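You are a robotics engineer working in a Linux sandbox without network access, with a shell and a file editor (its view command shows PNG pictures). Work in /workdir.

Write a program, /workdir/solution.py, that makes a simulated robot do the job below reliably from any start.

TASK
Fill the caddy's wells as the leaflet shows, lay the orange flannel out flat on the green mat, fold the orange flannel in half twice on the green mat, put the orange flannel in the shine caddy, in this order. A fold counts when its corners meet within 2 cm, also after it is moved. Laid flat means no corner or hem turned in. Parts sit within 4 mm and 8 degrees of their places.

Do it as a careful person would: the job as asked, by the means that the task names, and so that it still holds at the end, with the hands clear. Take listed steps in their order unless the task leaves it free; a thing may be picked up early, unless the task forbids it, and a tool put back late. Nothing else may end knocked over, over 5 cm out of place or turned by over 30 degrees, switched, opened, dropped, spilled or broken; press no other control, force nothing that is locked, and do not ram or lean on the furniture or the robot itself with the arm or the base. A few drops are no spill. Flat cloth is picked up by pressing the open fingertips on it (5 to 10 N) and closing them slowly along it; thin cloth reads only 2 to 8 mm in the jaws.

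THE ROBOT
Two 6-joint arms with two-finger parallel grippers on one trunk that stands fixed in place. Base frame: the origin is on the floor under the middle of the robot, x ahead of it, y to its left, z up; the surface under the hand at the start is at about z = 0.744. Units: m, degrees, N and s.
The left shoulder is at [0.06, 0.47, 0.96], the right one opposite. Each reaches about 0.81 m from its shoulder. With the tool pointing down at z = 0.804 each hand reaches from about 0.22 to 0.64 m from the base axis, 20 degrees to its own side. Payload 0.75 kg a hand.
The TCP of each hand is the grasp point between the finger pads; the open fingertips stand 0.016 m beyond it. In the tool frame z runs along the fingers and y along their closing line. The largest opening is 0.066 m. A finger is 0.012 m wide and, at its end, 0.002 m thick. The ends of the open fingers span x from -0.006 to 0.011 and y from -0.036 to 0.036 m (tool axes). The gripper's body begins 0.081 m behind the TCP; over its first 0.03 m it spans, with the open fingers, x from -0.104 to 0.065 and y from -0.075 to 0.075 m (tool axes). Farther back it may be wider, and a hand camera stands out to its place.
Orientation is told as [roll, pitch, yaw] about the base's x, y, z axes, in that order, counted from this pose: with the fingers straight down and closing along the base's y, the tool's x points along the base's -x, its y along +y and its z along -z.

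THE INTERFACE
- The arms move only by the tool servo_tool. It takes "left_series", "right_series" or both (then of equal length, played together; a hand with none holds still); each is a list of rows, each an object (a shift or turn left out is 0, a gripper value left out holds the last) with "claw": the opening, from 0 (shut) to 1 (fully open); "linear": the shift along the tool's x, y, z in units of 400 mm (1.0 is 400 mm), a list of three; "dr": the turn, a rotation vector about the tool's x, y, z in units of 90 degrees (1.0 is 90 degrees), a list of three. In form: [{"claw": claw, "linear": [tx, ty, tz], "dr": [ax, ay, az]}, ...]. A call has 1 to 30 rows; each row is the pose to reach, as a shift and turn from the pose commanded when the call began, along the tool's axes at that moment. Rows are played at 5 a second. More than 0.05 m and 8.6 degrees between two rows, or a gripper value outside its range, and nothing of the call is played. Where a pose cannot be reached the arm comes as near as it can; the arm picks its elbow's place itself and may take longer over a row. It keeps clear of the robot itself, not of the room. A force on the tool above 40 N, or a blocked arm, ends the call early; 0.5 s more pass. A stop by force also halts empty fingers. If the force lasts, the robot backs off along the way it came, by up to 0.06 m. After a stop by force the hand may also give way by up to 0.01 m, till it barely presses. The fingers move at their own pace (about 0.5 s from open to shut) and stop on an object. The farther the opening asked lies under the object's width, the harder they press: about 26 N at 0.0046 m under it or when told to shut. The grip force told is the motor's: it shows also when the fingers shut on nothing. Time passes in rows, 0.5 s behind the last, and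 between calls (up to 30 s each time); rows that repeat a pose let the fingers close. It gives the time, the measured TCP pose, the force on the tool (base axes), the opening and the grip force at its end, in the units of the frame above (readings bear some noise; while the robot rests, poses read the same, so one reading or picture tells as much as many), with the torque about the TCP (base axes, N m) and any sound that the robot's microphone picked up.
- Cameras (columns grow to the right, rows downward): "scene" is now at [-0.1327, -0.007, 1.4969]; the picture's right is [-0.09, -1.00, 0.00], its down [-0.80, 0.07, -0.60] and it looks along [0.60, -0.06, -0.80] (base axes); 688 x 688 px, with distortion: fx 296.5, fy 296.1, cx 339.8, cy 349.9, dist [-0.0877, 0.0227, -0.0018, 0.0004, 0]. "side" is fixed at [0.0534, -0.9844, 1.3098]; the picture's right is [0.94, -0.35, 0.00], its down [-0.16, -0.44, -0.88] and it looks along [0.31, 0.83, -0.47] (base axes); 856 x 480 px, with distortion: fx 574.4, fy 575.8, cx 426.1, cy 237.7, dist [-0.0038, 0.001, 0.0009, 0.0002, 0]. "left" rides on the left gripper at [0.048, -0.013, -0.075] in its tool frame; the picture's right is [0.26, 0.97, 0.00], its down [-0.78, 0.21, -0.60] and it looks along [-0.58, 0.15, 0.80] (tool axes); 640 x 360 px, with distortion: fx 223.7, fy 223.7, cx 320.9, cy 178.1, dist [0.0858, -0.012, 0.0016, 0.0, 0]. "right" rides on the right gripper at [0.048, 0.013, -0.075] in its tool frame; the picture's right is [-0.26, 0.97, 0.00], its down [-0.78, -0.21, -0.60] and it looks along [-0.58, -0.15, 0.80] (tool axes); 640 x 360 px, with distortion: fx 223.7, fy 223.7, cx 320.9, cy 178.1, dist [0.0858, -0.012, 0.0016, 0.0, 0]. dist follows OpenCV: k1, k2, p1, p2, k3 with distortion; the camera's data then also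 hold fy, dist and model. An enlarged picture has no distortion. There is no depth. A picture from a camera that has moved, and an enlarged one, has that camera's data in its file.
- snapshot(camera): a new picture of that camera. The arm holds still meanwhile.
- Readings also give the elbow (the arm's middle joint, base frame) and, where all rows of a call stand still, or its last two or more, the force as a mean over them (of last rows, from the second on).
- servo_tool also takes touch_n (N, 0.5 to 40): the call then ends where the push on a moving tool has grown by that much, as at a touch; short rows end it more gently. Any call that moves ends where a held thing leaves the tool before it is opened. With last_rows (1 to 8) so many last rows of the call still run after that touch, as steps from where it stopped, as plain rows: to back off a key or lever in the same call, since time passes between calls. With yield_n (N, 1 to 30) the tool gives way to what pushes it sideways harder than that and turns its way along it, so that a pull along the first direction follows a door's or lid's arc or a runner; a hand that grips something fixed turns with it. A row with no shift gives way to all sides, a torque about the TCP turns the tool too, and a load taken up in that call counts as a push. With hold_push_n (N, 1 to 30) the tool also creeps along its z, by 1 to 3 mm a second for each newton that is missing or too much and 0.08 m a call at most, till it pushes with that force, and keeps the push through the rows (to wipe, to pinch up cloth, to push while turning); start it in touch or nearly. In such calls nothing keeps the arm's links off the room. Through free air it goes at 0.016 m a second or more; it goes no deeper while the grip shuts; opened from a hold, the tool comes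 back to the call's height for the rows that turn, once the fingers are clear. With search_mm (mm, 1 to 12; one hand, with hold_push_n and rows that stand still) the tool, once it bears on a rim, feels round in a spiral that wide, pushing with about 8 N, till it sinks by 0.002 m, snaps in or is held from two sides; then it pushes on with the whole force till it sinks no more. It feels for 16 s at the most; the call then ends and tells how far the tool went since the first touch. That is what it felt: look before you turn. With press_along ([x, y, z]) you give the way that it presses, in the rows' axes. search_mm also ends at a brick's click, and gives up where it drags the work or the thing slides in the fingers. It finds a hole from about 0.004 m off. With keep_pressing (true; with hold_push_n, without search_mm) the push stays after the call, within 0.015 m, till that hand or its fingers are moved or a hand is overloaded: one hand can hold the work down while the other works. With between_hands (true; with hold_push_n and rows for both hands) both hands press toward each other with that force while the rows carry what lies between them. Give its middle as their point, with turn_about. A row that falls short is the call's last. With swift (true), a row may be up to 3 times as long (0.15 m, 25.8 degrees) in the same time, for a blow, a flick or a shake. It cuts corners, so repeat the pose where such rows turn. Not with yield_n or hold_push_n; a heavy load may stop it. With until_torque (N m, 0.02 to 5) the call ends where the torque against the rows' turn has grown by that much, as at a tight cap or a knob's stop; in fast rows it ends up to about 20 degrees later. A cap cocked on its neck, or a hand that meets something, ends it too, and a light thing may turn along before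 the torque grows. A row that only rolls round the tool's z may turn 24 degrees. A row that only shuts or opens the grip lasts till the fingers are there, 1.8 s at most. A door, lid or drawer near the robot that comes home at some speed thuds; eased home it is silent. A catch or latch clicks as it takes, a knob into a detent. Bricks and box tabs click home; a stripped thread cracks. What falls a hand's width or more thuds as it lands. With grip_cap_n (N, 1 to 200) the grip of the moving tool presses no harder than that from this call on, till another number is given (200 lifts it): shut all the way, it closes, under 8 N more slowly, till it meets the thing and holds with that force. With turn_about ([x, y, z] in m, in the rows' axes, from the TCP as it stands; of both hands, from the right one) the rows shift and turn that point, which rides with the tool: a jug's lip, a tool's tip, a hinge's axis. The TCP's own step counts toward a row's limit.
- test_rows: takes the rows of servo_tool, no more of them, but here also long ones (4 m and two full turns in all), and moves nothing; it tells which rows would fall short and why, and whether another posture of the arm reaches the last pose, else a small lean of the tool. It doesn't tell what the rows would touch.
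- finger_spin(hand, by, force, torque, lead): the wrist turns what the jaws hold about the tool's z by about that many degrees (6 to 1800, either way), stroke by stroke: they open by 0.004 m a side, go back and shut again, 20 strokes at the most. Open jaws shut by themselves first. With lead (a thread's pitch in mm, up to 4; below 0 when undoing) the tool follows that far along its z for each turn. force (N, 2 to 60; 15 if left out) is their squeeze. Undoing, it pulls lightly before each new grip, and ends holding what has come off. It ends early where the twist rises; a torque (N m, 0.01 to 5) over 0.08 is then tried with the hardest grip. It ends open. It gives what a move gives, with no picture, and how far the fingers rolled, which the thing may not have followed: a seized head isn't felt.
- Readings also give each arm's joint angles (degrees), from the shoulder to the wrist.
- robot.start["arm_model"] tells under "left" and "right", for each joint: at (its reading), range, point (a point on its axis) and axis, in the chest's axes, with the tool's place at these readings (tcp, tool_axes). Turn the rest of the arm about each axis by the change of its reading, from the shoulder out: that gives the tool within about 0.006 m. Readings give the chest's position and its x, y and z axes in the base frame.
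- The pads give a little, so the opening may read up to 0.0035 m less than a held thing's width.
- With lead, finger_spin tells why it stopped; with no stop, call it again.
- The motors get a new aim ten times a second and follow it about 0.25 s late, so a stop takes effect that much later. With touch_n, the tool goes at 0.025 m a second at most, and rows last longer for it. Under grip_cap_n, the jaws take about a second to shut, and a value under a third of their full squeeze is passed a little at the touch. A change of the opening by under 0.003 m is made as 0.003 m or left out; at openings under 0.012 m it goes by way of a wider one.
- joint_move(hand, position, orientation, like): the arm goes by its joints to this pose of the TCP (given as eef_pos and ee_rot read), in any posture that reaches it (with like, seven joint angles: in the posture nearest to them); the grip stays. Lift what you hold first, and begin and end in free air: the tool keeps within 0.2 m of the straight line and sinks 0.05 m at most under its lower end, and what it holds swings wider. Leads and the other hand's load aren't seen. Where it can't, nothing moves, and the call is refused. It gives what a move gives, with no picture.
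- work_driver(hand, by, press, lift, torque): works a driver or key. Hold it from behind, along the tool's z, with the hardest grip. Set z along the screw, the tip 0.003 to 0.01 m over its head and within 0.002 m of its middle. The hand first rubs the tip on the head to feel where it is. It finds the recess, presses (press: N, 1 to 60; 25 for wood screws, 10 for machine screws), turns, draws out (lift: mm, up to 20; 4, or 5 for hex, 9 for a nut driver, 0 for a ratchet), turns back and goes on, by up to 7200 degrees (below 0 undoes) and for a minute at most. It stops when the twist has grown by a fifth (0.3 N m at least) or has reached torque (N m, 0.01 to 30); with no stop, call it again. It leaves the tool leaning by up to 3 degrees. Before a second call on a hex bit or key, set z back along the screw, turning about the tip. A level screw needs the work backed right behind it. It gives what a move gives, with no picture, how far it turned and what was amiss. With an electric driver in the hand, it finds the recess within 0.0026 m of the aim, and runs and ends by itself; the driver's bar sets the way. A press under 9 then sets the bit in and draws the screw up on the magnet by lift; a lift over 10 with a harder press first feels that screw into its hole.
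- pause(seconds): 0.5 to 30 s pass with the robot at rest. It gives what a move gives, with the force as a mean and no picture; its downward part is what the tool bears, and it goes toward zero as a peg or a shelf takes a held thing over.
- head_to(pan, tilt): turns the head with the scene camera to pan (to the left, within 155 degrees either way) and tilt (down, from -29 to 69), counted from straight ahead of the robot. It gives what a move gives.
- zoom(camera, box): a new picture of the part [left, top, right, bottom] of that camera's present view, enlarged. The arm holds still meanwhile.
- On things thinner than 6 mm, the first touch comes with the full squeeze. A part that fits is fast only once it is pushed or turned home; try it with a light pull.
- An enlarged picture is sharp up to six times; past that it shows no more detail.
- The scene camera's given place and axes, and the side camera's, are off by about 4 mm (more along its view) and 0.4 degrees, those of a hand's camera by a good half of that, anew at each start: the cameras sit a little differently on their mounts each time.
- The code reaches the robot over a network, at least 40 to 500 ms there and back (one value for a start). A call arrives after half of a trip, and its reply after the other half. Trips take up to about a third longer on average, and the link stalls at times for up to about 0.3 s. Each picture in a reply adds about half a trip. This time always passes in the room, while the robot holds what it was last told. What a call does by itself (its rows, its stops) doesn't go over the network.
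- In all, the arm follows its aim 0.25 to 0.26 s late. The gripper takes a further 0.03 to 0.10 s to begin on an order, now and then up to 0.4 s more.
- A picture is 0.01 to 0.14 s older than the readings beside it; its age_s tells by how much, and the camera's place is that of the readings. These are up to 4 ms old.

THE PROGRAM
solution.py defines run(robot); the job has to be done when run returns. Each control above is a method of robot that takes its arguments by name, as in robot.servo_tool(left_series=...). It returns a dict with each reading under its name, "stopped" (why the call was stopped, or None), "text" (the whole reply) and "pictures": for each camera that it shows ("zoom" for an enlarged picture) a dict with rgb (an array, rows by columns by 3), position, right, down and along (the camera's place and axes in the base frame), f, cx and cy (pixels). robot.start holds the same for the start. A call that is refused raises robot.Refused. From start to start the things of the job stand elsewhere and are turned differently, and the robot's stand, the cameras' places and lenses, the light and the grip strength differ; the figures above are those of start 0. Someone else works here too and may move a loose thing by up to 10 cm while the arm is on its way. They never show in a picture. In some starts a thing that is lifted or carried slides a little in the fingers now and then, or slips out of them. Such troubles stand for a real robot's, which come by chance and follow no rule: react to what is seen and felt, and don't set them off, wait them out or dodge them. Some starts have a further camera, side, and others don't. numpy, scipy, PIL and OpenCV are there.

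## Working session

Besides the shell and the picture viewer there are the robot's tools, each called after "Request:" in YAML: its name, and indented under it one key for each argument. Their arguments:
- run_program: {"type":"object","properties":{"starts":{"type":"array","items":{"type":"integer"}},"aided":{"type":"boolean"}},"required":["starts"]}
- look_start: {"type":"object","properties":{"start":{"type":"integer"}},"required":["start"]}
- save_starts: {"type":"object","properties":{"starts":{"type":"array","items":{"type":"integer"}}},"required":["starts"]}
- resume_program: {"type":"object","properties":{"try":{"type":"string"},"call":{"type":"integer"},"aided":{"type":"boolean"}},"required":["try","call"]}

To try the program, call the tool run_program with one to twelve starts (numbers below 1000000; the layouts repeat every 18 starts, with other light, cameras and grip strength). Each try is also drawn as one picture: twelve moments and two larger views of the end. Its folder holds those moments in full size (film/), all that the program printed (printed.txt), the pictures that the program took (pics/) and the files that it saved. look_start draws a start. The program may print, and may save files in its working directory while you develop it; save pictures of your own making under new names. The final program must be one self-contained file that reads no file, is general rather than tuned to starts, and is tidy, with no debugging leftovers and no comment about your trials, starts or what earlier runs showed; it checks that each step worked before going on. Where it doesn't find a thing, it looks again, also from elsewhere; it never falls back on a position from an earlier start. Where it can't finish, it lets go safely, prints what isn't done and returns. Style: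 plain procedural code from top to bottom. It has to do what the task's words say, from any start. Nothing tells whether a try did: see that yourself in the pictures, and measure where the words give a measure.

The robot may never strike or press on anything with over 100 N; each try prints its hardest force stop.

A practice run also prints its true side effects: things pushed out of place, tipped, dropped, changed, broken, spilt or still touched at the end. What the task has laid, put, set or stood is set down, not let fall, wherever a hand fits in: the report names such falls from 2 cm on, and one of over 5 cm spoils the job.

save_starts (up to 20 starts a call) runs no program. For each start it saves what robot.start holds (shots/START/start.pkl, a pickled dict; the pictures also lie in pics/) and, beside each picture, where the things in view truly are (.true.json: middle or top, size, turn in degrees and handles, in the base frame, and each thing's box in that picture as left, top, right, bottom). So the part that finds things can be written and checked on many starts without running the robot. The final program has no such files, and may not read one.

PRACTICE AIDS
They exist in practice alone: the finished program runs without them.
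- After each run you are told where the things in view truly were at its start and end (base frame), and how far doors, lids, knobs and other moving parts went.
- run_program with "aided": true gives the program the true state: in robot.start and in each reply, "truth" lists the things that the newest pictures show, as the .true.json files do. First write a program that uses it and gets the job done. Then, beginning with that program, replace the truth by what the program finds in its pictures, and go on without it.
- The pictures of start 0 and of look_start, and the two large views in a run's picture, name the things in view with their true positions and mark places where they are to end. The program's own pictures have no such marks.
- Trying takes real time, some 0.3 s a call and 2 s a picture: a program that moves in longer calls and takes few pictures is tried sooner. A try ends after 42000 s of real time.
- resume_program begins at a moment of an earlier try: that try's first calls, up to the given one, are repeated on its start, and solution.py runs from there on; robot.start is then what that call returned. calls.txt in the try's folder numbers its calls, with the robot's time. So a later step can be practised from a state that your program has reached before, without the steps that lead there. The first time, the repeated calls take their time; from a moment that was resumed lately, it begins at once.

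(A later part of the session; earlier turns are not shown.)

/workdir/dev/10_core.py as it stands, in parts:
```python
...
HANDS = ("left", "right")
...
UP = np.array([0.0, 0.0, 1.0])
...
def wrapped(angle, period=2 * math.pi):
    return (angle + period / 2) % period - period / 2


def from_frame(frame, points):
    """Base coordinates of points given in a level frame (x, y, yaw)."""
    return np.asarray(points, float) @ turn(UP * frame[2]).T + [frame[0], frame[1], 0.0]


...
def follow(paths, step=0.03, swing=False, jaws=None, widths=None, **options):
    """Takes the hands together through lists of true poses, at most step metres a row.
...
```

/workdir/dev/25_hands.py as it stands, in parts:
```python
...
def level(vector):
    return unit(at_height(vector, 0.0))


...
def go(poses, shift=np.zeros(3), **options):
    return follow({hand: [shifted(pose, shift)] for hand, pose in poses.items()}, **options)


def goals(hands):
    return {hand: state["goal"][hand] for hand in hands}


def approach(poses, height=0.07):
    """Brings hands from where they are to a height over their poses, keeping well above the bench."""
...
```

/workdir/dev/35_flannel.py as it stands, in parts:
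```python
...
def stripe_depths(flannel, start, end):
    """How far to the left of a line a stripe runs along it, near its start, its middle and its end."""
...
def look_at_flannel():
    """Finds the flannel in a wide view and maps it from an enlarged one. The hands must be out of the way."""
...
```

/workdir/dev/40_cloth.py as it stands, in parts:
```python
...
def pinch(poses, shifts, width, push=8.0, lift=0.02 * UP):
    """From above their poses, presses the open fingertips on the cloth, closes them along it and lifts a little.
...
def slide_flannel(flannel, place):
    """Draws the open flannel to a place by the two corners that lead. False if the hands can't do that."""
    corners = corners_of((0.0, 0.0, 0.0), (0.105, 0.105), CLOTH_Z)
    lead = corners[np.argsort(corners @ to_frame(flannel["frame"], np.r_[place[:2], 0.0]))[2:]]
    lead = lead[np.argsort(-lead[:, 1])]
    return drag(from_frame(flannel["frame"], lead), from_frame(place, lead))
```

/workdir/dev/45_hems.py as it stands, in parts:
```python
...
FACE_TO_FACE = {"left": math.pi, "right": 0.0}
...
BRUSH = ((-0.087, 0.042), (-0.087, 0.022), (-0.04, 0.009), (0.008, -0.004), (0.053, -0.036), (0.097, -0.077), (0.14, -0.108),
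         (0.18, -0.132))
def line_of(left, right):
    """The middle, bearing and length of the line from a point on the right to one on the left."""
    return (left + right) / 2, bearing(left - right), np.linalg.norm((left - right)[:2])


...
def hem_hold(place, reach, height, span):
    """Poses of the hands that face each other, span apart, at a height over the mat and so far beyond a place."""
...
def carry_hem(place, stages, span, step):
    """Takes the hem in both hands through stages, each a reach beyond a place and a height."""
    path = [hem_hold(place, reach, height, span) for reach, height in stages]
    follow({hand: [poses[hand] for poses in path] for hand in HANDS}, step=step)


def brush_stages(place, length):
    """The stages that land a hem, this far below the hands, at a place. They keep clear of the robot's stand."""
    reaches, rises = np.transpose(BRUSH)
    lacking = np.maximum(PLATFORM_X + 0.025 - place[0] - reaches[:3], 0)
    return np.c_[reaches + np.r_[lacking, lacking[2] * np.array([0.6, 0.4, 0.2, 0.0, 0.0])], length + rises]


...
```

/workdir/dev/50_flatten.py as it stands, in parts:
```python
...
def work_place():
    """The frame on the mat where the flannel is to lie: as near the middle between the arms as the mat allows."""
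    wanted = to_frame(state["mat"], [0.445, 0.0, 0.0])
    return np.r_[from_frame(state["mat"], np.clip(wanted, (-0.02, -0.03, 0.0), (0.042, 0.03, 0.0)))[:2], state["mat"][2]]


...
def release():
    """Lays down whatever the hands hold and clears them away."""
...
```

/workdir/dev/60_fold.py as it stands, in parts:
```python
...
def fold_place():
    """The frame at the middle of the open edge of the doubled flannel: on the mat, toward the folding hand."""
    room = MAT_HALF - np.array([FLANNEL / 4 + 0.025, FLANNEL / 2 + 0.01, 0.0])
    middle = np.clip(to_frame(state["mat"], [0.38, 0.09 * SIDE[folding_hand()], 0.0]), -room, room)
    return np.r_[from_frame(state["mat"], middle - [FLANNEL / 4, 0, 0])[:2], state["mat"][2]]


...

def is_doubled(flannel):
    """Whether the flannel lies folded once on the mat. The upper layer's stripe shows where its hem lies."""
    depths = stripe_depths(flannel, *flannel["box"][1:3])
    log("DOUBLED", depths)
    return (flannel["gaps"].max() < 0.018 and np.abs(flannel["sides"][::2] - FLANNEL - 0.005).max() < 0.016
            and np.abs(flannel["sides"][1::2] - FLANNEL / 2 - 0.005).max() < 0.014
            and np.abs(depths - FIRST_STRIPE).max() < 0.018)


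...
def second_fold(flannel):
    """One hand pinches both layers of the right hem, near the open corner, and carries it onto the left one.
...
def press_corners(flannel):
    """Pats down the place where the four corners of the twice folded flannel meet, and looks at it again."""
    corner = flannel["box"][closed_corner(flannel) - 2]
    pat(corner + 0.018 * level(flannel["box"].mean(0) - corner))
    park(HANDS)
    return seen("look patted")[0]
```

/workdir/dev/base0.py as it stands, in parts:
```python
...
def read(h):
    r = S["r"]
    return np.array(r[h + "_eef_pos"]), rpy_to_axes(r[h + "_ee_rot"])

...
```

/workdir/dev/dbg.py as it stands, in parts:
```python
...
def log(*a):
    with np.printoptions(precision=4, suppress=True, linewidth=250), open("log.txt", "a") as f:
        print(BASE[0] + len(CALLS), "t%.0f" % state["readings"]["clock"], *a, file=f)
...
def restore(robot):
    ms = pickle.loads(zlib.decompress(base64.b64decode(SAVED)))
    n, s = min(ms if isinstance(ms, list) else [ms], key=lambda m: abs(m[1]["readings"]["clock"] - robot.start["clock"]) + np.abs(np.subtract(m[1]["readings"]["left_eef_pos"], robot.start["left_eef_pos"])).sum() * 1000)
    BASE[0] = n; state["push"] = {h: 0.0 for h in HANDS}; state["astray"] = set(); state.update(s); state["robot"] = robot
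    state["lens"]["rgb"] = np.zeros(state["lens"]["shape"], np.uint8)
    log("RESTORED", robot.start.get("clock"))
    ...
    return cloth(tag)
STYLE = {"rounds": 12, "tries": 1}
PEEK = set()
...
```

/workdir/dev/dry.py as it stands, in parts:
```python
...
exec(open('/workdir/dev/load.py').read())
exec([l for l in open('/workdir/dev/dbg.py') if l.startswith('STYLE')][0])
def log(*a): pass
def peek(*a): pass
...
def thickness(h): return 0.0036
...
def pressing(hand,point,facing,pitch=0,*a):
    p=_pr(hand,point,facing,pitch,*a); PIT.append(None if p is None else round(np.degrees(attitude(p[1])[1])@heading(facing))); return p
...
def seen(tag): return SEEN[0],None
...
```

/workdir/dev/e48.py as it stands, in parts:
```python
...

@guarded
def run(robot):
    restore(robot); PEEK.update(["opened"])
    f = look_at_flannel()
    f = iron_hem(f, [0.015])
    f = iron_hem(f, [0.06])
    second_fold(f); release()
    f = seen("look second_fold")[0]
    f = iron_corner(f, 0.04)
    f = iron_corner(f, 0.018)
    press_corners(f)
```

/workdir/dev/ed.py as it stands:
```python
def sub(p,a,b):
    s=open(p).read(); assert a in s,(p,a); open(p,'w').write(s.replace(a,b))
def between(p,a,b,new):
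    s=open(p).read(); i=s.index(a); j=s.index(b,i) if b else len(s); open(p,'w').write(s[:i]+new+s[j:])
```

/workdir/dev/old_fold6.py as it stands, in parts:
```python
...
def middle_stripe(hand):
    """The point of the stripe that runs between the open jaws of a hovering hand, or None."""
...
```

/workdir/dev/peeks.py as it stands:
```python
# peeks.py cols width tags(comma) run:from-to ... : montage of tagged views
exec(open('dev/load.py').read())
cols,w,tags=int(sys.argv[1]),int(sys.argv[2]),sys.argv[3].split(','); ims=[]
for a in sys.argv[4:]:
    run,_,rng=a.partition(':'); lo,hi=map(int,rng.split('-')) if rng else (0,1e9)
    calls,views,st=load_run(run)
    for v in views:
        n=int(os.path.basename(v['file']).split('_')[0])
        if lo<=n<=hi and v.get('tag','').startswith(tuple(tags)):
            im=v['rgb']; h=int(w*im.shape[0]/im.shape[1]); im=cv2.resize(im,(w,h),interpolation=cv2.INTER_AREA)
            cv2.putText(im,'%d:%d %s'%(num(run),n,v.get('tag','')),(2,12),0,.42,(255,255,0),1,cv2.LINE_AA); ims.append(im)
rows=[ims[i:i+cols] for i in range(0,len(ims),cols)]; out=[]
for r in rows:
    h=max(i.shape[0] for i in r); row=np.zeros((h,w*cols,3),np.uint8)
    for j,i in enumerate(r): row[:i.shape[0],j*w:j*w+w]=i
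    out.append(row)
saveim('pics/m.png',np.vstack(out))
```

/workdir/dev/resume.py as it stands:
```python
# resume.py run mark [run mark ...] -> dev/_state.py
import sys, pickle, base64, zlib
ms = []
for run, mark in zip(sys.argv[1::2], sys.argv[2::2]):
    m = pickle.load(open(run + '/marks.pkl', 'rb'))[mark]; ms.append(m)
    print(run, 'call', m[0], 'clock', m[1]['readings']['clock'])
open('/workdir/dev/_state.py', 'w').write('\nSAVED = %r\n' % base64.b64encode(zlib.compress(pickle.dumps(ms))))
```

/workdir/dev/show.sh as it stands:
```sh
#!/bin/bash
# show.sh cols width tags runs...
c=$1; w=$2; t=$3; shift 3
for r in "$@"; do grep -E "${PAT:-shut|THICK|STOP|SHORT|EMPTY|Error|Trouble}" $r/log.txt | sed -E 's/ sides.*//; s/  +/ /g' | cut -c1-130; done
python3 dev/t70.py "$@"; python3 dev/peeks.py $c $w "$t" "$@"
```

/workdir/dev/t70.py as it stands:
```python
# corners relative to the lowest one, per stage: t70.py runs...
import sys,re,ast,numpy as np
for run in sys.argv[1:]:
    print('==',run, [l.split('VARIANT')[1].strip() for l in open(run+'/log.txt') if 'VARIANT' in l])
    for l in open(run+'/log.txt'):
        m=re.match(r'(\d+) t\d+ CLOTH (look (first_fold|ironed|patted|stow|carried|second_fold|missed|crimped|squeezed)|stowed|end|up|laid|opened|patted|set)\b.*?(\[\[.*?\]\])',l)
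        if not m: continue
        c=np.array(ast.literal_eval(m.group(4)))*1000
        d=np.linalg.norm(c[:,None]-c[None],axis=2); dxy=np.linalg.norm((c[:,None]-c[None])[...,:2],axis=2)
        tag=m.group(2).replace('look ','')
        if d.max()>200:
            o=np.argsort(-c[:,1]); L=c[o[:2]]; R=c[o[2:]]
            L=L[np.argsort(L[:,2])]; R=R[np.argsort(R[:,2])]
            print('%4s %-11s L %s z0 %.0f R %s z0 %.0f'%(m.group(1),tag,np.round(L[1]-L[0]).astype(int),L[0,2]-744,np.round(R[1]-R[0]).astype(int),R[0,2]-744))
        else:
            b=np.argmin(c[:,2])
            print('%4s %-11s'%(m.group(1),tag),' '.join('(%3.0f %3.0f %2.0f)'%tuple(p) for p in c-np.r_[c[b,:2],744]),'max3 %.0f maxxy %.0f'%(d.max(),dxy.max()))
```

Request:
resume_program:
  try: "093_start11"
  call: 300
  aided: true

```text
start 11: the program ran to its end; ended at 629 s after 114 calls; force stops 0; side effects: none; picture: runs/095_start11/film.png
truly, at the start (base frame, m): wax tin middle [0.306, 0.321, 0.753], turned -24.0 degrees; dauber middle [0.272, 0.21, 0.779], turned -115.0 degrees; cream jar middle [0.415, 0.285, 0.764], turned -65.0 degrees; edge dye bottle middle [0.326, 0.234, 0.777], turned -170.0 degrees; orange flannel middle [0.534, 0.423, 0.756], its own corners [[0.554, 0.404, 0.741], [0.522, 0.324, 0.761], [0.565, 0.345, 0.751], [0.458, 0.468, 0.741]], 29% lying open; green mat top [0.445, 0.015, 0.744], turned -90.0 degrees; caddy top [0.475, -0.31, 0.746], turned -90.0 degrees; steel shank middle [0.38, 0.623, 0.76], turned 0.0 degrees
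truly, at the end (base frame, m): wax tin middle [0.332, -0.229, 0.759], turned -79.0 degrees; dauber middle [0.333, -0.293, 0.785], turned -32.0 degrees; cream jar middle [0.334, -0.35, 0.77], turned -95.0 degrees; edge dye bottle middle [0.333, -0.407, 0.783], turned -167.0 degrees; orange flannel middle [0.362, 0.058, 0.749], its own corners [[0.302, 0.126, 0.747], [0.31, 0.122, 0.769], [0.306, 0.134, 0.752], [0.305, 0.123, 0.749]], 26% lying open; green mat top [0.445, 0.015, 0.744], turned -90.0 degrees; caddy top [0.477, -0.312, 0.746], turned -90.0 degrees; rubber top piece middle [0.344, 0.685, 0.762], turned 0.0 degrees; steel shank middle [0.38, 0.623, 0.76], turned 0.0 degrees; dark heel lift middle [0.344, 0.773, 0.761], turned 0.0 degrees; cork filler middle [0.447, 0.686, 0.76], turned 0.0 degrees; heel dowel middle [0.473, 0.625, 0.769], turned 0.0 degrees; dark heel lift middle [0.444, 0.773, 0.761], turned 0.0 degrees; heel dowel middle [0.518, 0.625, 0.769], turned 0.0 degrees; parts board middle [0.445, 0.765, 0.756], turned -90.0 degrees; toe half middle [0.478, -0.748, 0.761], turned 0.0 degrees
```

```bash
cd /workdir; ls runs | tail -2; PAT="STROKE|STOP|SHORT|Error|Trouble|DOUBLED|THICK" dev/show.sh 6 250 "look ironed,look second,look patted" runs/094* runs/095*
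```

```text
094_start3
095_start11
325 t486 STROKE left [0.2985 0.036 0.745 ] 269 0
336 t503 STROKE right [ 0.2956 -0.213 0.745 ] 89 0
351 t530 STROKE right [ 0.2982 -0.0043 0.745 ] 88 0
362 t548 STROKE right [ 0.2937 -0.1622 0.745 ] 88 0
389 t586 THICK 0.0032 covered 0.00
400 t603 STROKE left [0.3361 0.0476 0.745 ] -4 0
414 t626 STROKE left [0.3104 0.0513 0.745 ] -5 0
302 t444 STROKE left [0.2995 0.1052 0.745 ] -90 0
311 t460 STROKE right [ 0.3013 -0.1436 0.745 ] -270 0
326 t487 STROKE left [0.3014 0.0597 0.745 ] -89 0
337 t504 STROKE right [ 0.304 -0.0977 0.745 ] -269 0
365 t550 THICK 0.0033 covered 0.00
376 t567 STROKE left [0.3453 0.1381 0.745 ] -5 0
389 t588 STROKE left [0.3192 0.1402 0.745 ] -6 0
== runs/094_start3 []
 351 ironed      L [14  3  3] z0 1 R [19  5  2] z0 1
 376 ironed      L [7 3 5] z0 1 R [14  4  3] z0 1
 395 opened      ( -1   4  2) ( 17   2 26) ( 20  -5 16) (  0   0  1) max3 30 maxxy 23
 400 second_fold ( -2   4  2) ( 13   7 23) ( 16   0 14) (  0   0  1) max3 26 maxxy 18
 414 ironed      ( -2   3  2) ( 13   6 24) ( 17   1 14) (  0   0  1) max3 27 maxxy 19
 428 ironed      ( -2   4  2) (  9  12 18) ( 16   2 13) (  0   0  1) max3 23 maxxy 18
 439 patted      ( -2   3  2) (  9  12 18) ( 17   2 13) (  0   0  1) max3 23 maxxy 19
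== runs/095_start11 []
 326 ironed      L [-16   4   9] z0 3 R [23 -6  1] z0 2
 351 ironed      L [-9  6  9] z0 3 R [ 6 -6  8] z0 1
 371 opened      (  0   0  7) ( 34 -40 10) ( 11   5 25) (  7  -1  7) max3 53 maxxy 52
 376 second_fold (  0   0  5) ( 36 -26 18) (  6   7 13) (  4  -2  5) max3 46 maxxy 45
 389 ironed      (  0   0  4) ( 24 -13 28) (  5   7 11) (  3  -3  5) max3 36 maxxy 28
 403 ironed      (  0   0  3) ( 13  -7 26) (  4   7  8) (  3  -3  5) max3 27 maxxy 17
 414 patted      (  0   0  3) (  8  -4 25) (  4   8  8) (  3  -3  5) max3 24 maxxy 13
```

```bash
cd /workdir && python3 dev/peeks.py 4 375 "look ironed,look second,look patted" runs/094* runs/095*; grep -h swept runs/094*/log.txt runs/095*/log.txt | cut -c1-130
```

```text
334 t500    swept left [0.3356 0.0382 0.7495] miss [4.2 2.7 1. ] lean 2 Fz -0.1 w 0.066 0.1
346 t522    swept right [ 0.3323 -0.2129  0.7491] miss [3.6 0.4 0.6] lean 2 Fz -0.1 w 0.066 0.3
360 t545    swept right [ 0.3364 -0.0101  0.749 ] miss [ 5.1 -5.   0.5] lean 2 Fz 0.3 w 0.066 0.2
371 t560    swept right [ 0.3268 -0.1654  0.7488] miss [ 0.1 -2.2  0.3] lean 2 Fz -3.0 w 0.066 0.0
409 t618    swept left [0.3321 0.0127 0.7496] miss [-1.8 -1.8  1.1] lean 3 Fz -0.9 w 0.066 0.1
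423 t641    swept left [0.3062 0.0166 0.7504] miss [-1.4 -1.7  2. ] lean 3 Fz 0.5 w 0.066 0.4
309 t457    swept left [0.3363 0.1079 0.7485] miss [3.8 2.5 0. ] lean 2 Fz -0.1 w 0.066 0.1
321 t479    swept right [ 0.3419 -0.1462  0.7521] miss [ 7.5 -3.   3.7] lean 2 Fz 3.9 w 0.066 0.1
335 t501    swept left [0.3377 0.0646 0.7484] miss [ 3.5  4.3 -0.2] lean 2 Fz -0.8 w 0.066 0.1
346 t522    swept right [ 0.3451 -0.0999  0.752 ] miss [ 7.9 -3.   3.5] lean 2 Fz 2.3 w 0.066 0.1
384 t580    swept left [0.3395 0.1023 0.7494] miss [-2.7 -2.9  0.9] lean 3 Fz -0.6 w 0.066 0.4
398 t602    swept left [0.3138 0.1054 0.7498] miss [-2.  -1.9  1.3] lean 2 Fz 1.0 w 0.066 0.0
```

View /workdir/pics/m.png

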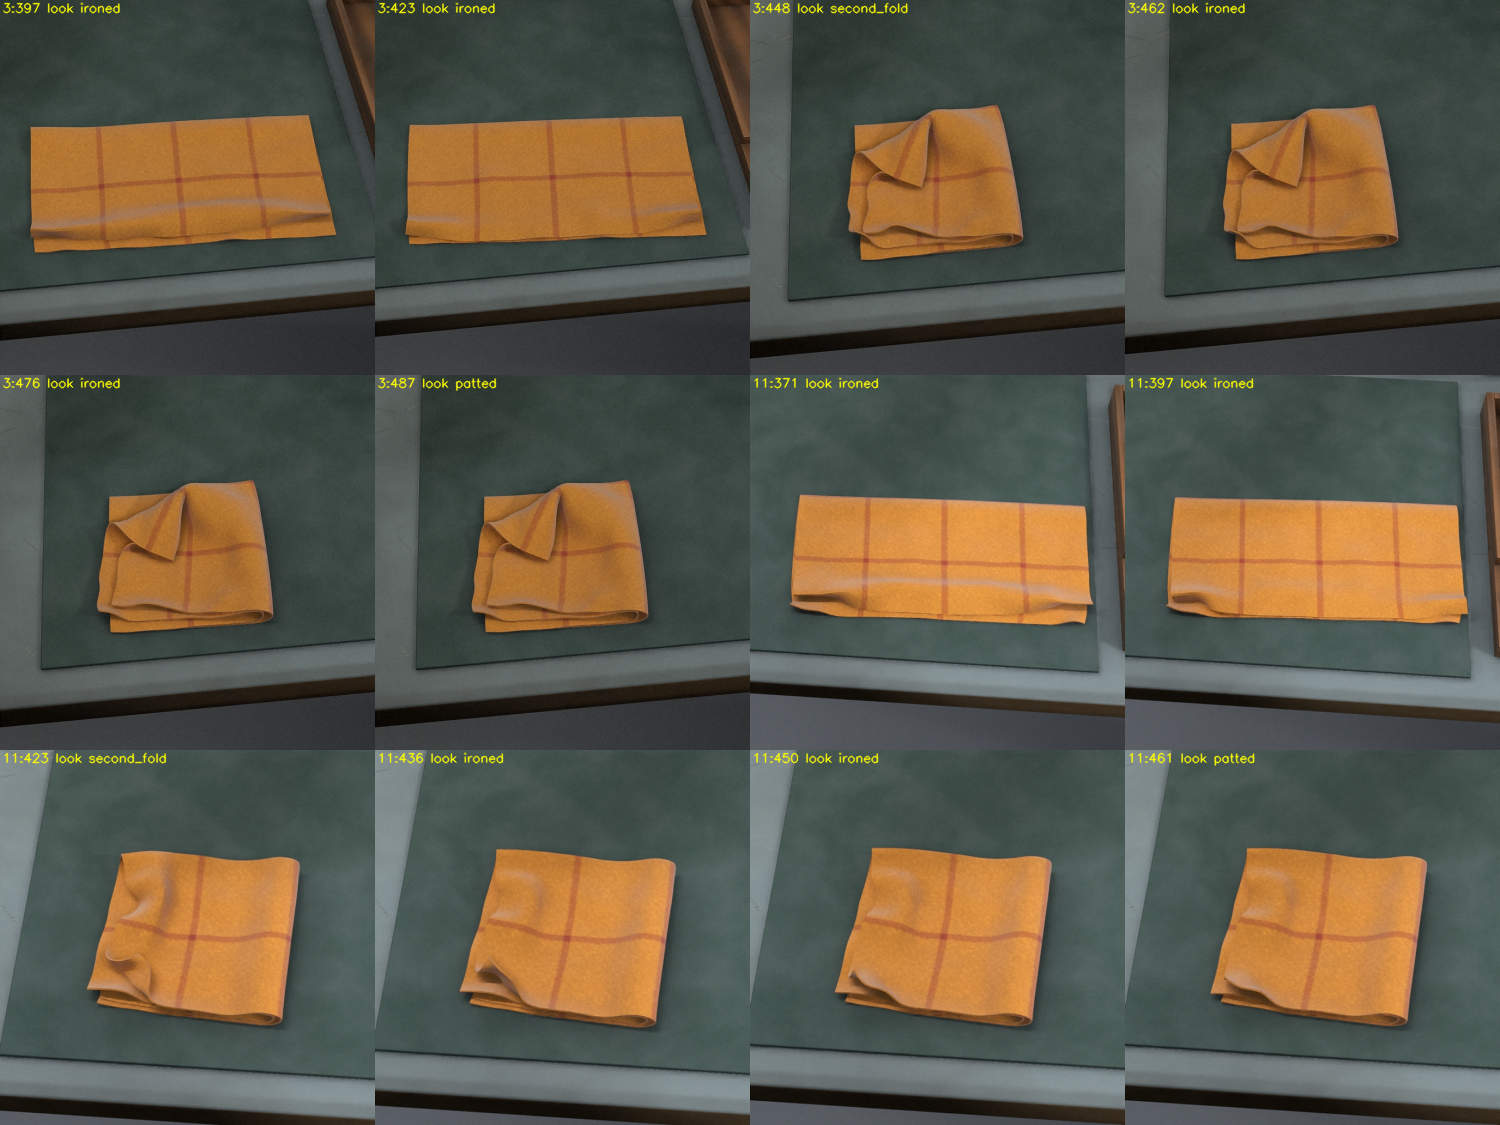

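```bash
cd /workdir && cat > dev/t73.py <<'E'
# heights of the four own corners through the cloth stages
import sys,re,ast,numpy as np
for run in sys.argv[1:]:
    out=[]
    for l in open(run+'/log.txt'):
        m=re.match(r'(\d+) t\d+ CLOTH (look round\d+|free|look first_fold)\b.*?(\[\[.*?\]\])',l)
        if m:
            c=np.array(ast.literal_eval(m.group(3)))*1000
            far=c[:,0]>c[:,0].mean()
            out.append(m.group(2).replace('look ','').replace('round','r').replace('first_fold','F1').replace('free','fr')+':'+','.join('%d%s'%(z-744,'f' if f else '') if z<800 else '^' for z,f in zip(c[:,2],far)))
    print(run[-7:],' '.join(out[2:][-7:]))
E
python3 dev/t73.py runs/093_start{1,3,5,9,11,14,16,20,24,28}; sed -n 1,200p dev/old_fold6.py | cut -c1-170
```

```text
_start1 fr:8,5,^,^ fr:9,5,^,^ r2:8,5,15f,17f fr:^,^,1,1 fr:^,^,1,-2 F1:13f,5f,-3,-1
_start3 fr:1,5,^,^ r2:1,5,15f,19f fr:1,3,^,^ r3:1,3,10f,17f fr:^,^,1,1 fr:^,^,1,1 F1:5f,9f,1,1
_start5 fr:8,5,^,^ fr:8,5,^,^ r2:8,5,14f,24f fr:^,^,1,1 fr:^,^,1,1 F1:16f,8f,1,1
_start9 fr:1,1,^,^ fr:1,1,^,^ r2:1,1,2f,2f fr:^,^,1,1 r3:14f,14f,1,1 fr:3,1,^,^ F1:1,1,7f,5f
start11 fr:10,6,^,^ fr:10,6,^,^ r2:9,7,8f,10f fr:^,^,1,2 r3:1f,10f,1,2 fr:14,4,^,^ F1:13,1,6f,4f
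start14 fr:1,^,^,1 fr:1,^,^,1 r2:1,1f,3f,1 fr:^,10,14,^ F1:6f,5,10,8f
start16 fr:^,4,2,^ fr:^,4,2,^ r2:9f,4,2,20f fr:1,^,^,1 fr:1,^,^,1 F1:1f,17f,6,1
start20 fr:8,6,^,^ fr:9,7,^,^ r2:9,7,35f,2f fr:^,^,9,1 r3:1f,13f,9,1 fr:13,5,^,^ F1:13,5,11f,3f
start24 fr:^,3,1,^ fr:^,4,1,^ r2:8f,4,1,17f fr:1,^,^,1 fr:1,^,^,1 F1:1,4f,4,1
start28 r2:24f,8,2,6f fr:-2,^,^,9 fr:1,^,^,8 r3:1,11f,16f,8 fr:^,0,0,^ fr:^,1,-3,^ F1:6f,1f,-3,18


# ---------------------------------------------------------------- folding

RIDGE_WIDTH = 0.044
STRIPE_GAP = 0.075


def far_hand():
    """The hand that takes the far end of the second fold: the one on whose side the mat lies."""
    return "left" if state["mat"][1] > 0 else "right"


def second_way():
    """The direction in which the flannel lies from its second fold."""
    return -SIDE[far_hand()] * math.radians(50)


def fold_place(x, y, way, width):
    """The point nearest to x and y where the middle of a fold can lie, with the cloth on the mat in a direction from it."""
    cloth = corners_of(np.r_[FLANNEL / 4 * heading(way - state["mat"][2])[:2], way - state["mat"][2]], (FLANNEL / 4, width / 2), 0.0)
    local = np.clip(to_frame(state["mat"], [x, y, 0.0]), 0.012 - MAT_HALF - cloth.min(0), MAT_HALF - 0.012 - cloth.max(0))
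    return from_frame(state["mat"], at_height(local, MAT_Z))


def tilted(hand, point, facing, lean, tilt):
    """A pose with a lean and as much of a further tilt as leaves the wrist bent."""
    for share in np.linspace(1, 0, 11):
        pose = carrying(hand, point, facing, lean + share * tilt)
        joints = np.degrees(readings_for(hand, *pose))
        if abs(joints[3]) < 80 and joints[4] > 18 and abs(joints[5]) < 150:
            break
    return pose


def lay_doubled(end, way):
    """Lifts the ridge that both hands hold till the flannel hangs doubled, and lays it down with the fold at end.

    The hands come toward the robot and tip the hanging halves backward, so that no hem gets turned under."""
    middle, line = (held_point("left") + held_point("right")) / 2, held_point("left") - held_point("right")
    span, first = np.linalg.norm(line[:2]), bearing(line)
    grips = {hand: attitude(turn(-UP * first) @ state["goal"][hand][1]) for hand in HANDS}
    ahead, last = heading(way), way + math.pi / 2

    def poses_at(point, across, tilt):
        return {hand: tilted(hand, point + SIDE[hand] * span / 2 * heading(across), across + facing,
                             turn(UP * across) @ np.degrees(lean), tilt * heading(across - math.pi / 2))
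                for hand, (facing, lean) in grips.items()}

    drag, tilt = STYLE["drag"], STYLE["tilt"]
    start = end + (0.18 + drag) * ahead + 0.155 * UP
    follow_all([poses_at(at_height(middle + share * (start - middle), start[2]), first + share * wrapped(last - first),
                         share * tilt) for share in np.linspace(0, 1, 5)], 0.02)
    peek(HANDS, "hang")
    follow_all([poses_at(end + short * ahead + height * UP, last, tilt) for short, height in
                ((0.1 + drag, 0.11), (0.04 + drag, 0.06), (drag, 0.03), (0.0, 0.012))], 0.016)
    peek(HANDS, "laid")
    held = holding(HANDS)
    set_jaws({hand: 0.02 for hand in HANDS}, 3)
    poses = goals(HANDS)
    follow_all([{hand: shifted(poses[hand], -back * ahead + up * UP) for hand in HANDS}
                for back, up in ((0.03, 0.014), (0.04, 0.09))], 0.012)
    return held


def in_place(hands):
    return {hand: np.zeros(3) for hand in hands}


def under_hand(hand, low, high):
    """Colours, mask of the flannel and mask of what shows, on a map of the mat along and to the left of a hand's jaws."""
    view = hand_view(hand)
    frame = np.r_[tips_of(hand)[:2], attitude(hand_pose(hand)[1])[0]]
    pixels = project(view, from_frame(frame, level_grid(low, high, CELL, CLOTH_Z + 0.003)))
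    colours, shown = sample(log_colours(view, 0.6), pixels), sample(free_of_fingers(view), pixels) > 0.99
    return colours, shown & (colours[..., 0] - colours[..., 2] > 0.6), shown


def middle_stripe(hand):
    """The point of the stripe that runs between the open jaws of a hovering hand, or None."""
    colours, cloth, _ = under_hand(hand, (-0.015, -0.04), (0.02, 0.0405))
    redness = ((colours @ [0.61, -1.0, 0.39]) * cloth).sum(0) / np.maximum(cloth.sum(0), 1)
    shown = np.flatnonzero(cloth.sum(0) > 8)
    if len(shown) < 30:
        return None
    redness = gaussian_filter1d(np.interp(np.arange(81), shown, redness[shown] - np.median(redness[shown])), 2)[24:57]
    left = heading(facing_of(hand) + math.pi / 2)
    log("STRIPE", hand, redness.argmax() - 16, "%.3f" % redness.max())
    return tips_of(hand) + (redness.argmax() - 16) * CELL * left if redness.max() > 0.05 else None


def lopsided(hand, low, high):
    """How much farther the flannel reaches to the left than to the right of a hand that has lifted a ridge a little."""
    _, cloth, shown = under_hand(hand, (low, -0.16), (high, 0.1605))
    reaches = []
    for side in (slice(160, None), slice(160, None, -1)):
        ends = [np.flatnonzero(row)[-1] if row.any() else 0 for row in cloth[:, side]]
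        ends = [end for end, row in zip(ends, shown[:, side]) if 60 < end < 157 and row[end + 3]]
        reaches.append(np.median(ends) * CELL if len(ends) > 3 else math.nan)
    log("LOPSIDED", hand, np.array(reaches) * 1000, "t %.1f" % (1000 * thickness(hand)))
    return reaches[0] - reaches[1]


def pinch_midline(poses, push, doubled=()):
    """Raises a ridge along the middle stripe. If that doesn't give equal halves, smooths it out again and gives False."""
    go(poses, 0.02 * UP, step=0.015, jaws=STYLE["jaws"])
    points = {hand: middle_stripe(hand) for hand in HANDS}
    if any(point is None for point in points.values()):
        return False
    for hand, point in points.items():
        left = heading(facing_of(hand) + math.pi / 2)
        poses[hand] = shifted(poses[hand], (point - held_point(hand) + STYLE["bias"]) @ left * left)
    press(poses, push)
    peek(poses, "push")
    for hand in HANDS:
        middle_stripe(hand); VIEWS[-1][1]["tag"] = "s push " + hand
    slide_jaws(in_place(HANDS), 0.0)
    peek(poses, "shut")
    rise(poses, 0.02)
    for hand in HANDS:
        lopsided(hand, -0.02, 0.03); VIEWS[-1][1]["tag"] = "s up " + hand
    cloth("up")
    return True


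def first_fold(flannel):
    """Lifts the flat flannel by both ends of its middle line and lays it down doubled, the fold toward the robot."""
    box, way = flannel["box"], state["mat"][2]
    ends = {"left": (box[0] + box[1]) / 2, "right": (box[2] + box[3]) / 2}
    across = level(ends["left"] - ends["right"])
    poses = {hand: pressing(hand, ends[hand] - 0.022 * SIDE[hand] * across, bearing(-SIDE[hand] * across), 10)
             for hand in HANDS}
    approach(poses)
    return pinch_midline(poses, 8.0) and lay_doubled(fold_place(0.33, 0.05 * SIDE[far_hand()], way, FLANNEL), way)


def second_fold(flannel):
    """Raises a ridge of both layers across the doubled flannel, lifts it by both ends and lays it down."""
    box, far, near = flannel["box"], far_hand(), other(far_hand())
    closed, hems = (box[1] + box[2]) / 2, (box[0] + box[3]) / 2
    ahead = level(hems - closed)
    poses = {far: pressing(far, hems - STYLE["far"] * ahead, bearing(ahead)),
             near: pressing(near, closed + STYLE["near"] * ahead, bearing(ahead), STYLE["pitch2"])}
    log("APART", apart(poses))
    approach({far: poses[far], near: shifted(poses[near], -0.03 * ahead)})
    return (pinch_midline(poses, STYLE["push"])
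            and lay_doubled(fold_place(0.35, 0.05 * SIDE[far], second_way(), FLANNEL / 2), second_way()))
```

```bash
cd /workdir && grep -h -E "CLOTH look first_fold" runs/093_start{1,3,5,9,11,14,16,20,24,28}/log.txt | sed -E 's/.* (0\.[0-9]+) \[\[.*top ([0-9.]+).*/\1 top \2/' | tr '\n' ';'; echo; grep -h -E " HEM " runs/093_start{1,3,5,9,11,14,16,20,24,28}/log.txt | awk '{print $1,$4,$5}' | tr '\n' ';'; echo; ls runs/07[7-9]_start3/pics | head -30; python3 dev/peeks.py 4 375 "s " runs/077_start3 runs/078_start3 runs/088_start3
```

```text
0.5 top 0.763;0.5 top 0.766;0.5 top 0.764;0.51 top 0.764;0.51 top 0.764;0.47 top 0.765;0.49 top 0.765;0.49 top 0.766;0.49 top 0.76;0.49 top 0.766;
221 ['0.0030'] ;239 ['0.0025', '0.0031'];265 ['0.0022', '0.0028'];237 ['0.0028'] ;257 ['0.0028', '0.0028'];285 ['0.0025', '0.0025'];307 ['0.0028', '0.0030'];218 ['0.0027'] ;236 ['0.0027', '0.0028'];262 ['0.0024', '0.0028'];220 ['0.0027'] ;238 ['0.0028', '0.0029'];264 ['0.0027', '0.0029'];286 ['0.0029', '0.0029'];222 ['0.0029'] ;240 ['0.0026', '0.0031'];266 ['0.0026', '0.0031'];288 ['0.0028', '0.0029'];232 ['0.0023'] ;250 ['0.0027', '0.0025'];276 ['0.0029', '0.0029'];219 ['0.0034'] ;249 ['0.0024', '0.0027'];275 ['0.0027', '0.0030'];253 ['0.0026'] ;271 ['0.0026', '0.0027'];297 ['0.0024', '0.0028'];319 ['0.0028', '0.0030'];249 ['0.0032'] ;268 ['0.0026', '0.0027'];294 ['0.0037', '0.0027'];228 ['0.0045'] ;247 ['0.0026', '0.0029'];273 ['0.0030', '0.0029'];299 ['0.0031', '0.0023'];
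runs/077_start3/pics:
324_zoom.json
324_zoom.png
325_scene.json
325_scene.png
326_zoom.json
326_zoom.png
341_zoom.json
341_zoom.png
346_zoom.json
346_zoom.png
347_scene.json
347_scene.png
348_zoom.json
348_zoom.png
361_zoom.json
361_zoom.png
367_zoom.json
367_zoom.png
368_scene.json
368_scene.png
369_zoom.json
369_zoom.png
386_zoom.json
386_zoom.png
393_zoom.json
393_zoom.png
394_scene.json
394_scene.png
395_zoom.json
```

View /workdir/pics/m.png

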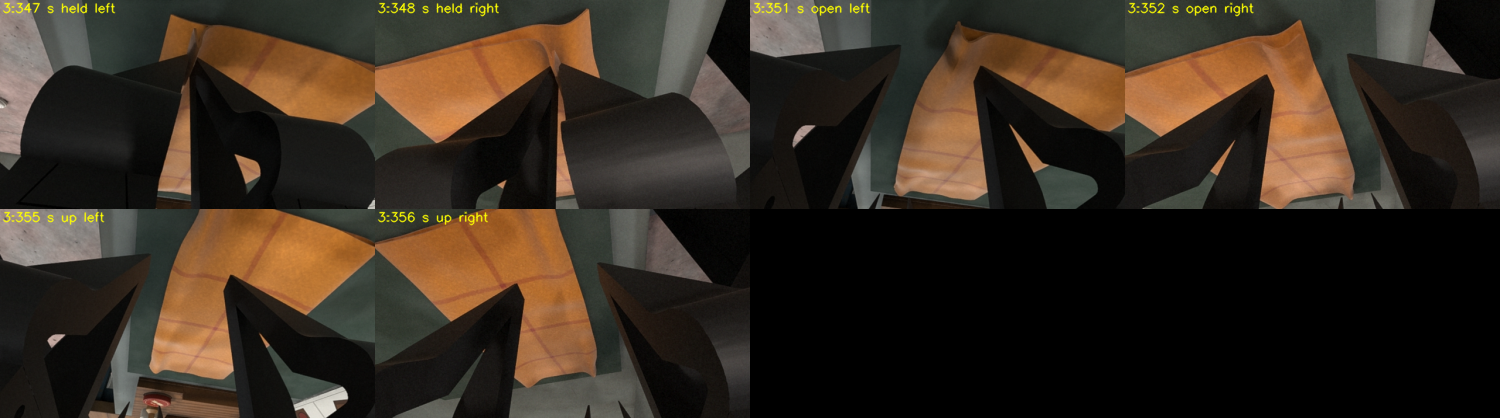

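```bash
cd /workdir
cp dev/60_fold.py dev/old_fold12.py; python3 - <<'E'
exec(open('dev/ed.py').read())
p='dev/60_fold.py'
between(p,'def first_fold','def is_doubled','''def middle_stripe(flannel):
    """The points for both hands near the ends of the stripe that runs across the middle of the flat flannel."""
    left, right = (flannel["box"][near] + 0.28 * (flannel["box"][far] - flannel["box"][near]) for near, far in ((1, 0), (2, 3)))
    along = level(right - left)
    return {hand: point + np.median(stripe_depths(flannel, point - 0.022 * along, point + 0.022 * along)) * np.cross(UP, along)
            for hand, point in (("left", left + 0.025 * along), ("right", right - 0.025 * along))}


def first_fold(flannel):
    """Both hands lift the flannel by its middle stripe, so that it hangs doubled, and lay it down with the fold far."""
    points, place = middle_stripe(flannel), fold_place()
    middle, across, span = line_of(points["left"], points["right"])
    poses = {hand: pressing(hand, points[hand], across + FACE_TO_FACE[hand], 14) for hand in HANDS}
    log("MIDDLE", points, flannel["box"].mean(0))
    if None in poses.values():
        slide_flannel(flannel, work_place())
        return
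    approach(poses)
    if not pinch(poses, {hand: np.zeros(3) for hand in HANDS}, STYLE["jaws"]):
        return
    log("RIDGE", [thickness(hand) for hand in HANDS]); peek(HANDS, "laid")
    stages = brush_stages(np.r_[from_frame(place, [-0.015, 0, 0])[:2], place[2]], STYLE["hang"])[:6] - (0.015, 0.0)
    lifted = np.r_[middle[:2], across - math.pi / 2]
    way = np.r_[from_frame(place, [stages[0, 0], 0.0, 0.0])[:2] - lifted[:2], wrapped(place[2] - lifted[2])]
    path = [hem_hold(lifted + share * way, 0.0, stages[0, 1], span) for share in np.linspace(0, 1, 5)]
    follow({hand: [poses[hand] for poses in path] for hand in HANDS}, step=0.025)
    carry_hem(place, stages[:2], span, 0.025)
    peek(HANDS, "hang")
    carry_hem(place, stages[2:], span, 0.06)
    carry_hem(place, [(0.115, 0.028), (0.135, 0.02)], span, 0.012)
    peek(HANDS, "laid")
    go(hem_hold(place, 0.15, 0.02, span), step=0.004, jaws=0.03)
    go(goals(HANDS), 0.045 * UP, step=0.02)


''')
sub('dev/dbg.py','"tries": 1}','"tries": 1, "jaws": 0.042, "hang": 0.125}')
open('dev/e49.py','w').write('''
@guarded
def run(robot):
    restore(robot); PEEK.update(["opened", "laid", "hang"])
    first_fold(look_at_flannel()); release()
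    f = seen("look first_fold")[0]; is_doubled(f)
    second_fold(f); release()
    f = seen("look second_fold")[0]
    press_corners(f)
''')
E
python3 dev/dry.py 3 f1; python3 dev/resume.py runs/093_start1 "look round2" runs/093_start5 "look round2" runs/093_start3 "look round3"; dev/build.sh dev/_state.py dev/e49.py
```

```text
f1  0 [14, 14]  l q2< 72 q4  -11..  1 q5  51.. 90 q6   -0.. 50 j  9 x0.182 r q2< 47 q4   -6.. 16 q5  33.. 89 q6  -76..  1 j  8 x0.200 short 0 clash 0
f1  1 [14, 14]  l q2< 73 q4  -13..  1 q5  53.. 90 q6   -0.. 54 j 11 x0.209 r q2< 51 q4   -6.. 14 q5  38.. 89 q6  -76..  1 j  8 x0.226 short 0 clash 0
f1  5 [14, 14]  l q2< 52 q4  -18..  1 q5  39.. 90 q6   -0.. 74 j  8 x0.192 r q2< 68 q4   -6..  9 q5  43.. 89 q6  -54..  1 j  9 x0.194 short 0 clash 0
f1 11 [14, 14]  l q2< 62 q4  -15..  1 q5  41.. 90 q6   -0.. 60 j  6 x0.186 r q2< 54 q4   -6.. 11 q5  40.. 89 q6  -63..  1 j  7 x0.198 short 0 clash 0
f1 16 [14, 14]  l q2< 66 q4  -15..  1 q5  45.. 90 q6   -0.. 61 j  7 x0.213 r q2< 58 q4   -6.. 10 q5  44.. 89 q6  -64..  1 j  8 x0.224 short 0 clash 0
runs/093_start1 call 253 clock 356.0
runs/093_start5 call 250 clock 353.1
runs/093_start3 call 295 clock 435.4
2361 solution.py
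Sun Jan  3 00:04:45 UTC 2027
```

Request:
resume_program:
  try: "093_start1"
  call: 253
  aided: true

```text
start 1: the program ran to its end; ended at 456 s after 63 calls; force stops 0; side effects: none; picture: runs/096_start1/film.png
truly, at the start (base frame, m): wax tin middle [0.344, 0.299, 0.753], turned -88.0 degrees; dauber middle [0.312, 0.089, 0.779], turned -42.0 degrees; cream jar middle [0.4, 0.086, 0.764], turned -93.0 degrees; edge dye bottle middle [0.374, 0.156, 0.777], turned -101.0 degrees; orange flannel middle [0.636, 0.19, 0.753], its own corners [[0.668, 0.173, 0.741], [0.637, 0.086, 0.741], [0.622, 0.079, 0.749], [0.544, 0.26, 0.741]], 37% lying open; green mat top [0.495, -0.135, 0.744], turned -90.0 degrees; caddy top [0.525, -0.46, 0.746], turned -90.0 degrees; shine caddy middle [0.485, -0.46, 0.756], turned -90.0 degrees; leaflet middle [0.767, -0.334, 0.873], turned -96.0 degrees
truly, at the end (base frame, m): wax tin middle [0.383, -0.379, 0.759], turned -155.0 degrees; dauber middle [0.383, -0.442, 0.785], turned -168.0 degrees; cream jar middle [0.383, -0.501, 0.77], turned 134.0 degrees; edge dye bottle middle [0.384, -0.559, 0.783], turned 126.0 degrees; orange flannel middle [0.427, -0.034, 0.751], its own corners [[0.362, 0.045, 0.747], [0.363, 0.04, 0.749], [0.403, 0.028, 0.763], [0.403, 0.036, 0.745]], 27% lying open; green mat top [0.495, -0.135, 0.744], turned -90.0 degrees; caddy top [0.526, -0.462, 0.746], turned -90.0 degrees; dark heel lift middle [0.394, 0.623, 0.761], turned 0.0 degrees; rubber top piece middle [0.394, 0.535, 0.762], turned 0.0 degrees; steel shank middle [0.43, 0.473, 0.76], turned 0.0 degrees; dark heel lift middle [0.494, 0.623, 0.761], turned 0.0 degrees; leather sole middle [0.495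, 0.723, 0.768], turned 0.0 degrees; cork filler middle [0.497, 0.536, 0.76], turned 0.0 degrees; parts board middle [0.495, 0.615, 0.756], turned -90.0 degrees; shine caddy middle [0.486, -0.462, 0.756], turned -90.0 degrees; heel dowel middle [0.523, 0.475, 0.769], turned 0.0 degrees
```

```bash
cd /workdir; r=runs/$(ls runs | tail -1); PAT="MIDDLE|RIDGE|STOP|SHORT|Error|Trouble|DOUBLED|THICK|CLOTH (hang|laid)" dev/show.sh 4 375 "look" $r
```

```text
255 t356 MIDDLE {'left': array([0.471 , 0.0154, 0.745 ]), 'right': array([ 0.4895, -0.2068, 0.745 ])} [ 0.4794 -0.0981 0.745 ]
267 t384 RIDGE [0.002817, 0.0028038]
268 t384 CLOTH laid 0.79 [[0.354, 0.031, 0.752], [0.373, -0.244, 0.749], [0.584, -0.236, 0.759], [0.572, 0.04, 0.761]] top 0.788
271 t389 CLOTH hang 0.15 [[0.231, 0.043, 0.777], [0.212, -0.227, 0.764], [0.258, -0.242, 0.785], [0.272, 0.029, 0.786]] top 0.905
274 t393 CLOTH laid 0.48 [[0.364, 0.042, 0.751], [0.353, -0.232, 0.748], [0.4, -0.24, 0.745], [0.405, 0.036, 0.745]] top 0.776
279 t402 DOUBLED [0.068 0.066 0.067]
293 t420 THICK 0.0031 covered 0.00
298 t427 CLOTH laid 0.27 [[0.363, 0.045, 0.751], [0.366, 0.022, 0.773], [0.409, 0.005, 0.764], [0.403, 0.036, 0.745]] top 0.779
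== runs/096_start1 []
 268 laid        L [218   9   9] z0 8 R [211   8  10] z0 5
 274 laid        L [-41   6   6] z0 1 R [-47   8   3] z0 1
 279 first_fold  L [-40   6   5] z0 1 R [-48   9   3] z0 1
 298 laid        (-40   9  7) (-37 -14 29) (  6 -31 20) (  0   0  1) max3 62 maxxy 61
 300 opened      (-40   9  5) (-40   4  6) (  2 -15 25) (  0   0  1) max3 52 maxxy 48
 305 second_fold (-41   9  4) (-40   4  6) (  1  -8 20) (  0   0  1) max3 48 maxxy 45
 316 patted      (-41   9  3) (-40   4  5) (  0  -8 19) (  0   0  1) max3 47 maxxy 44
```

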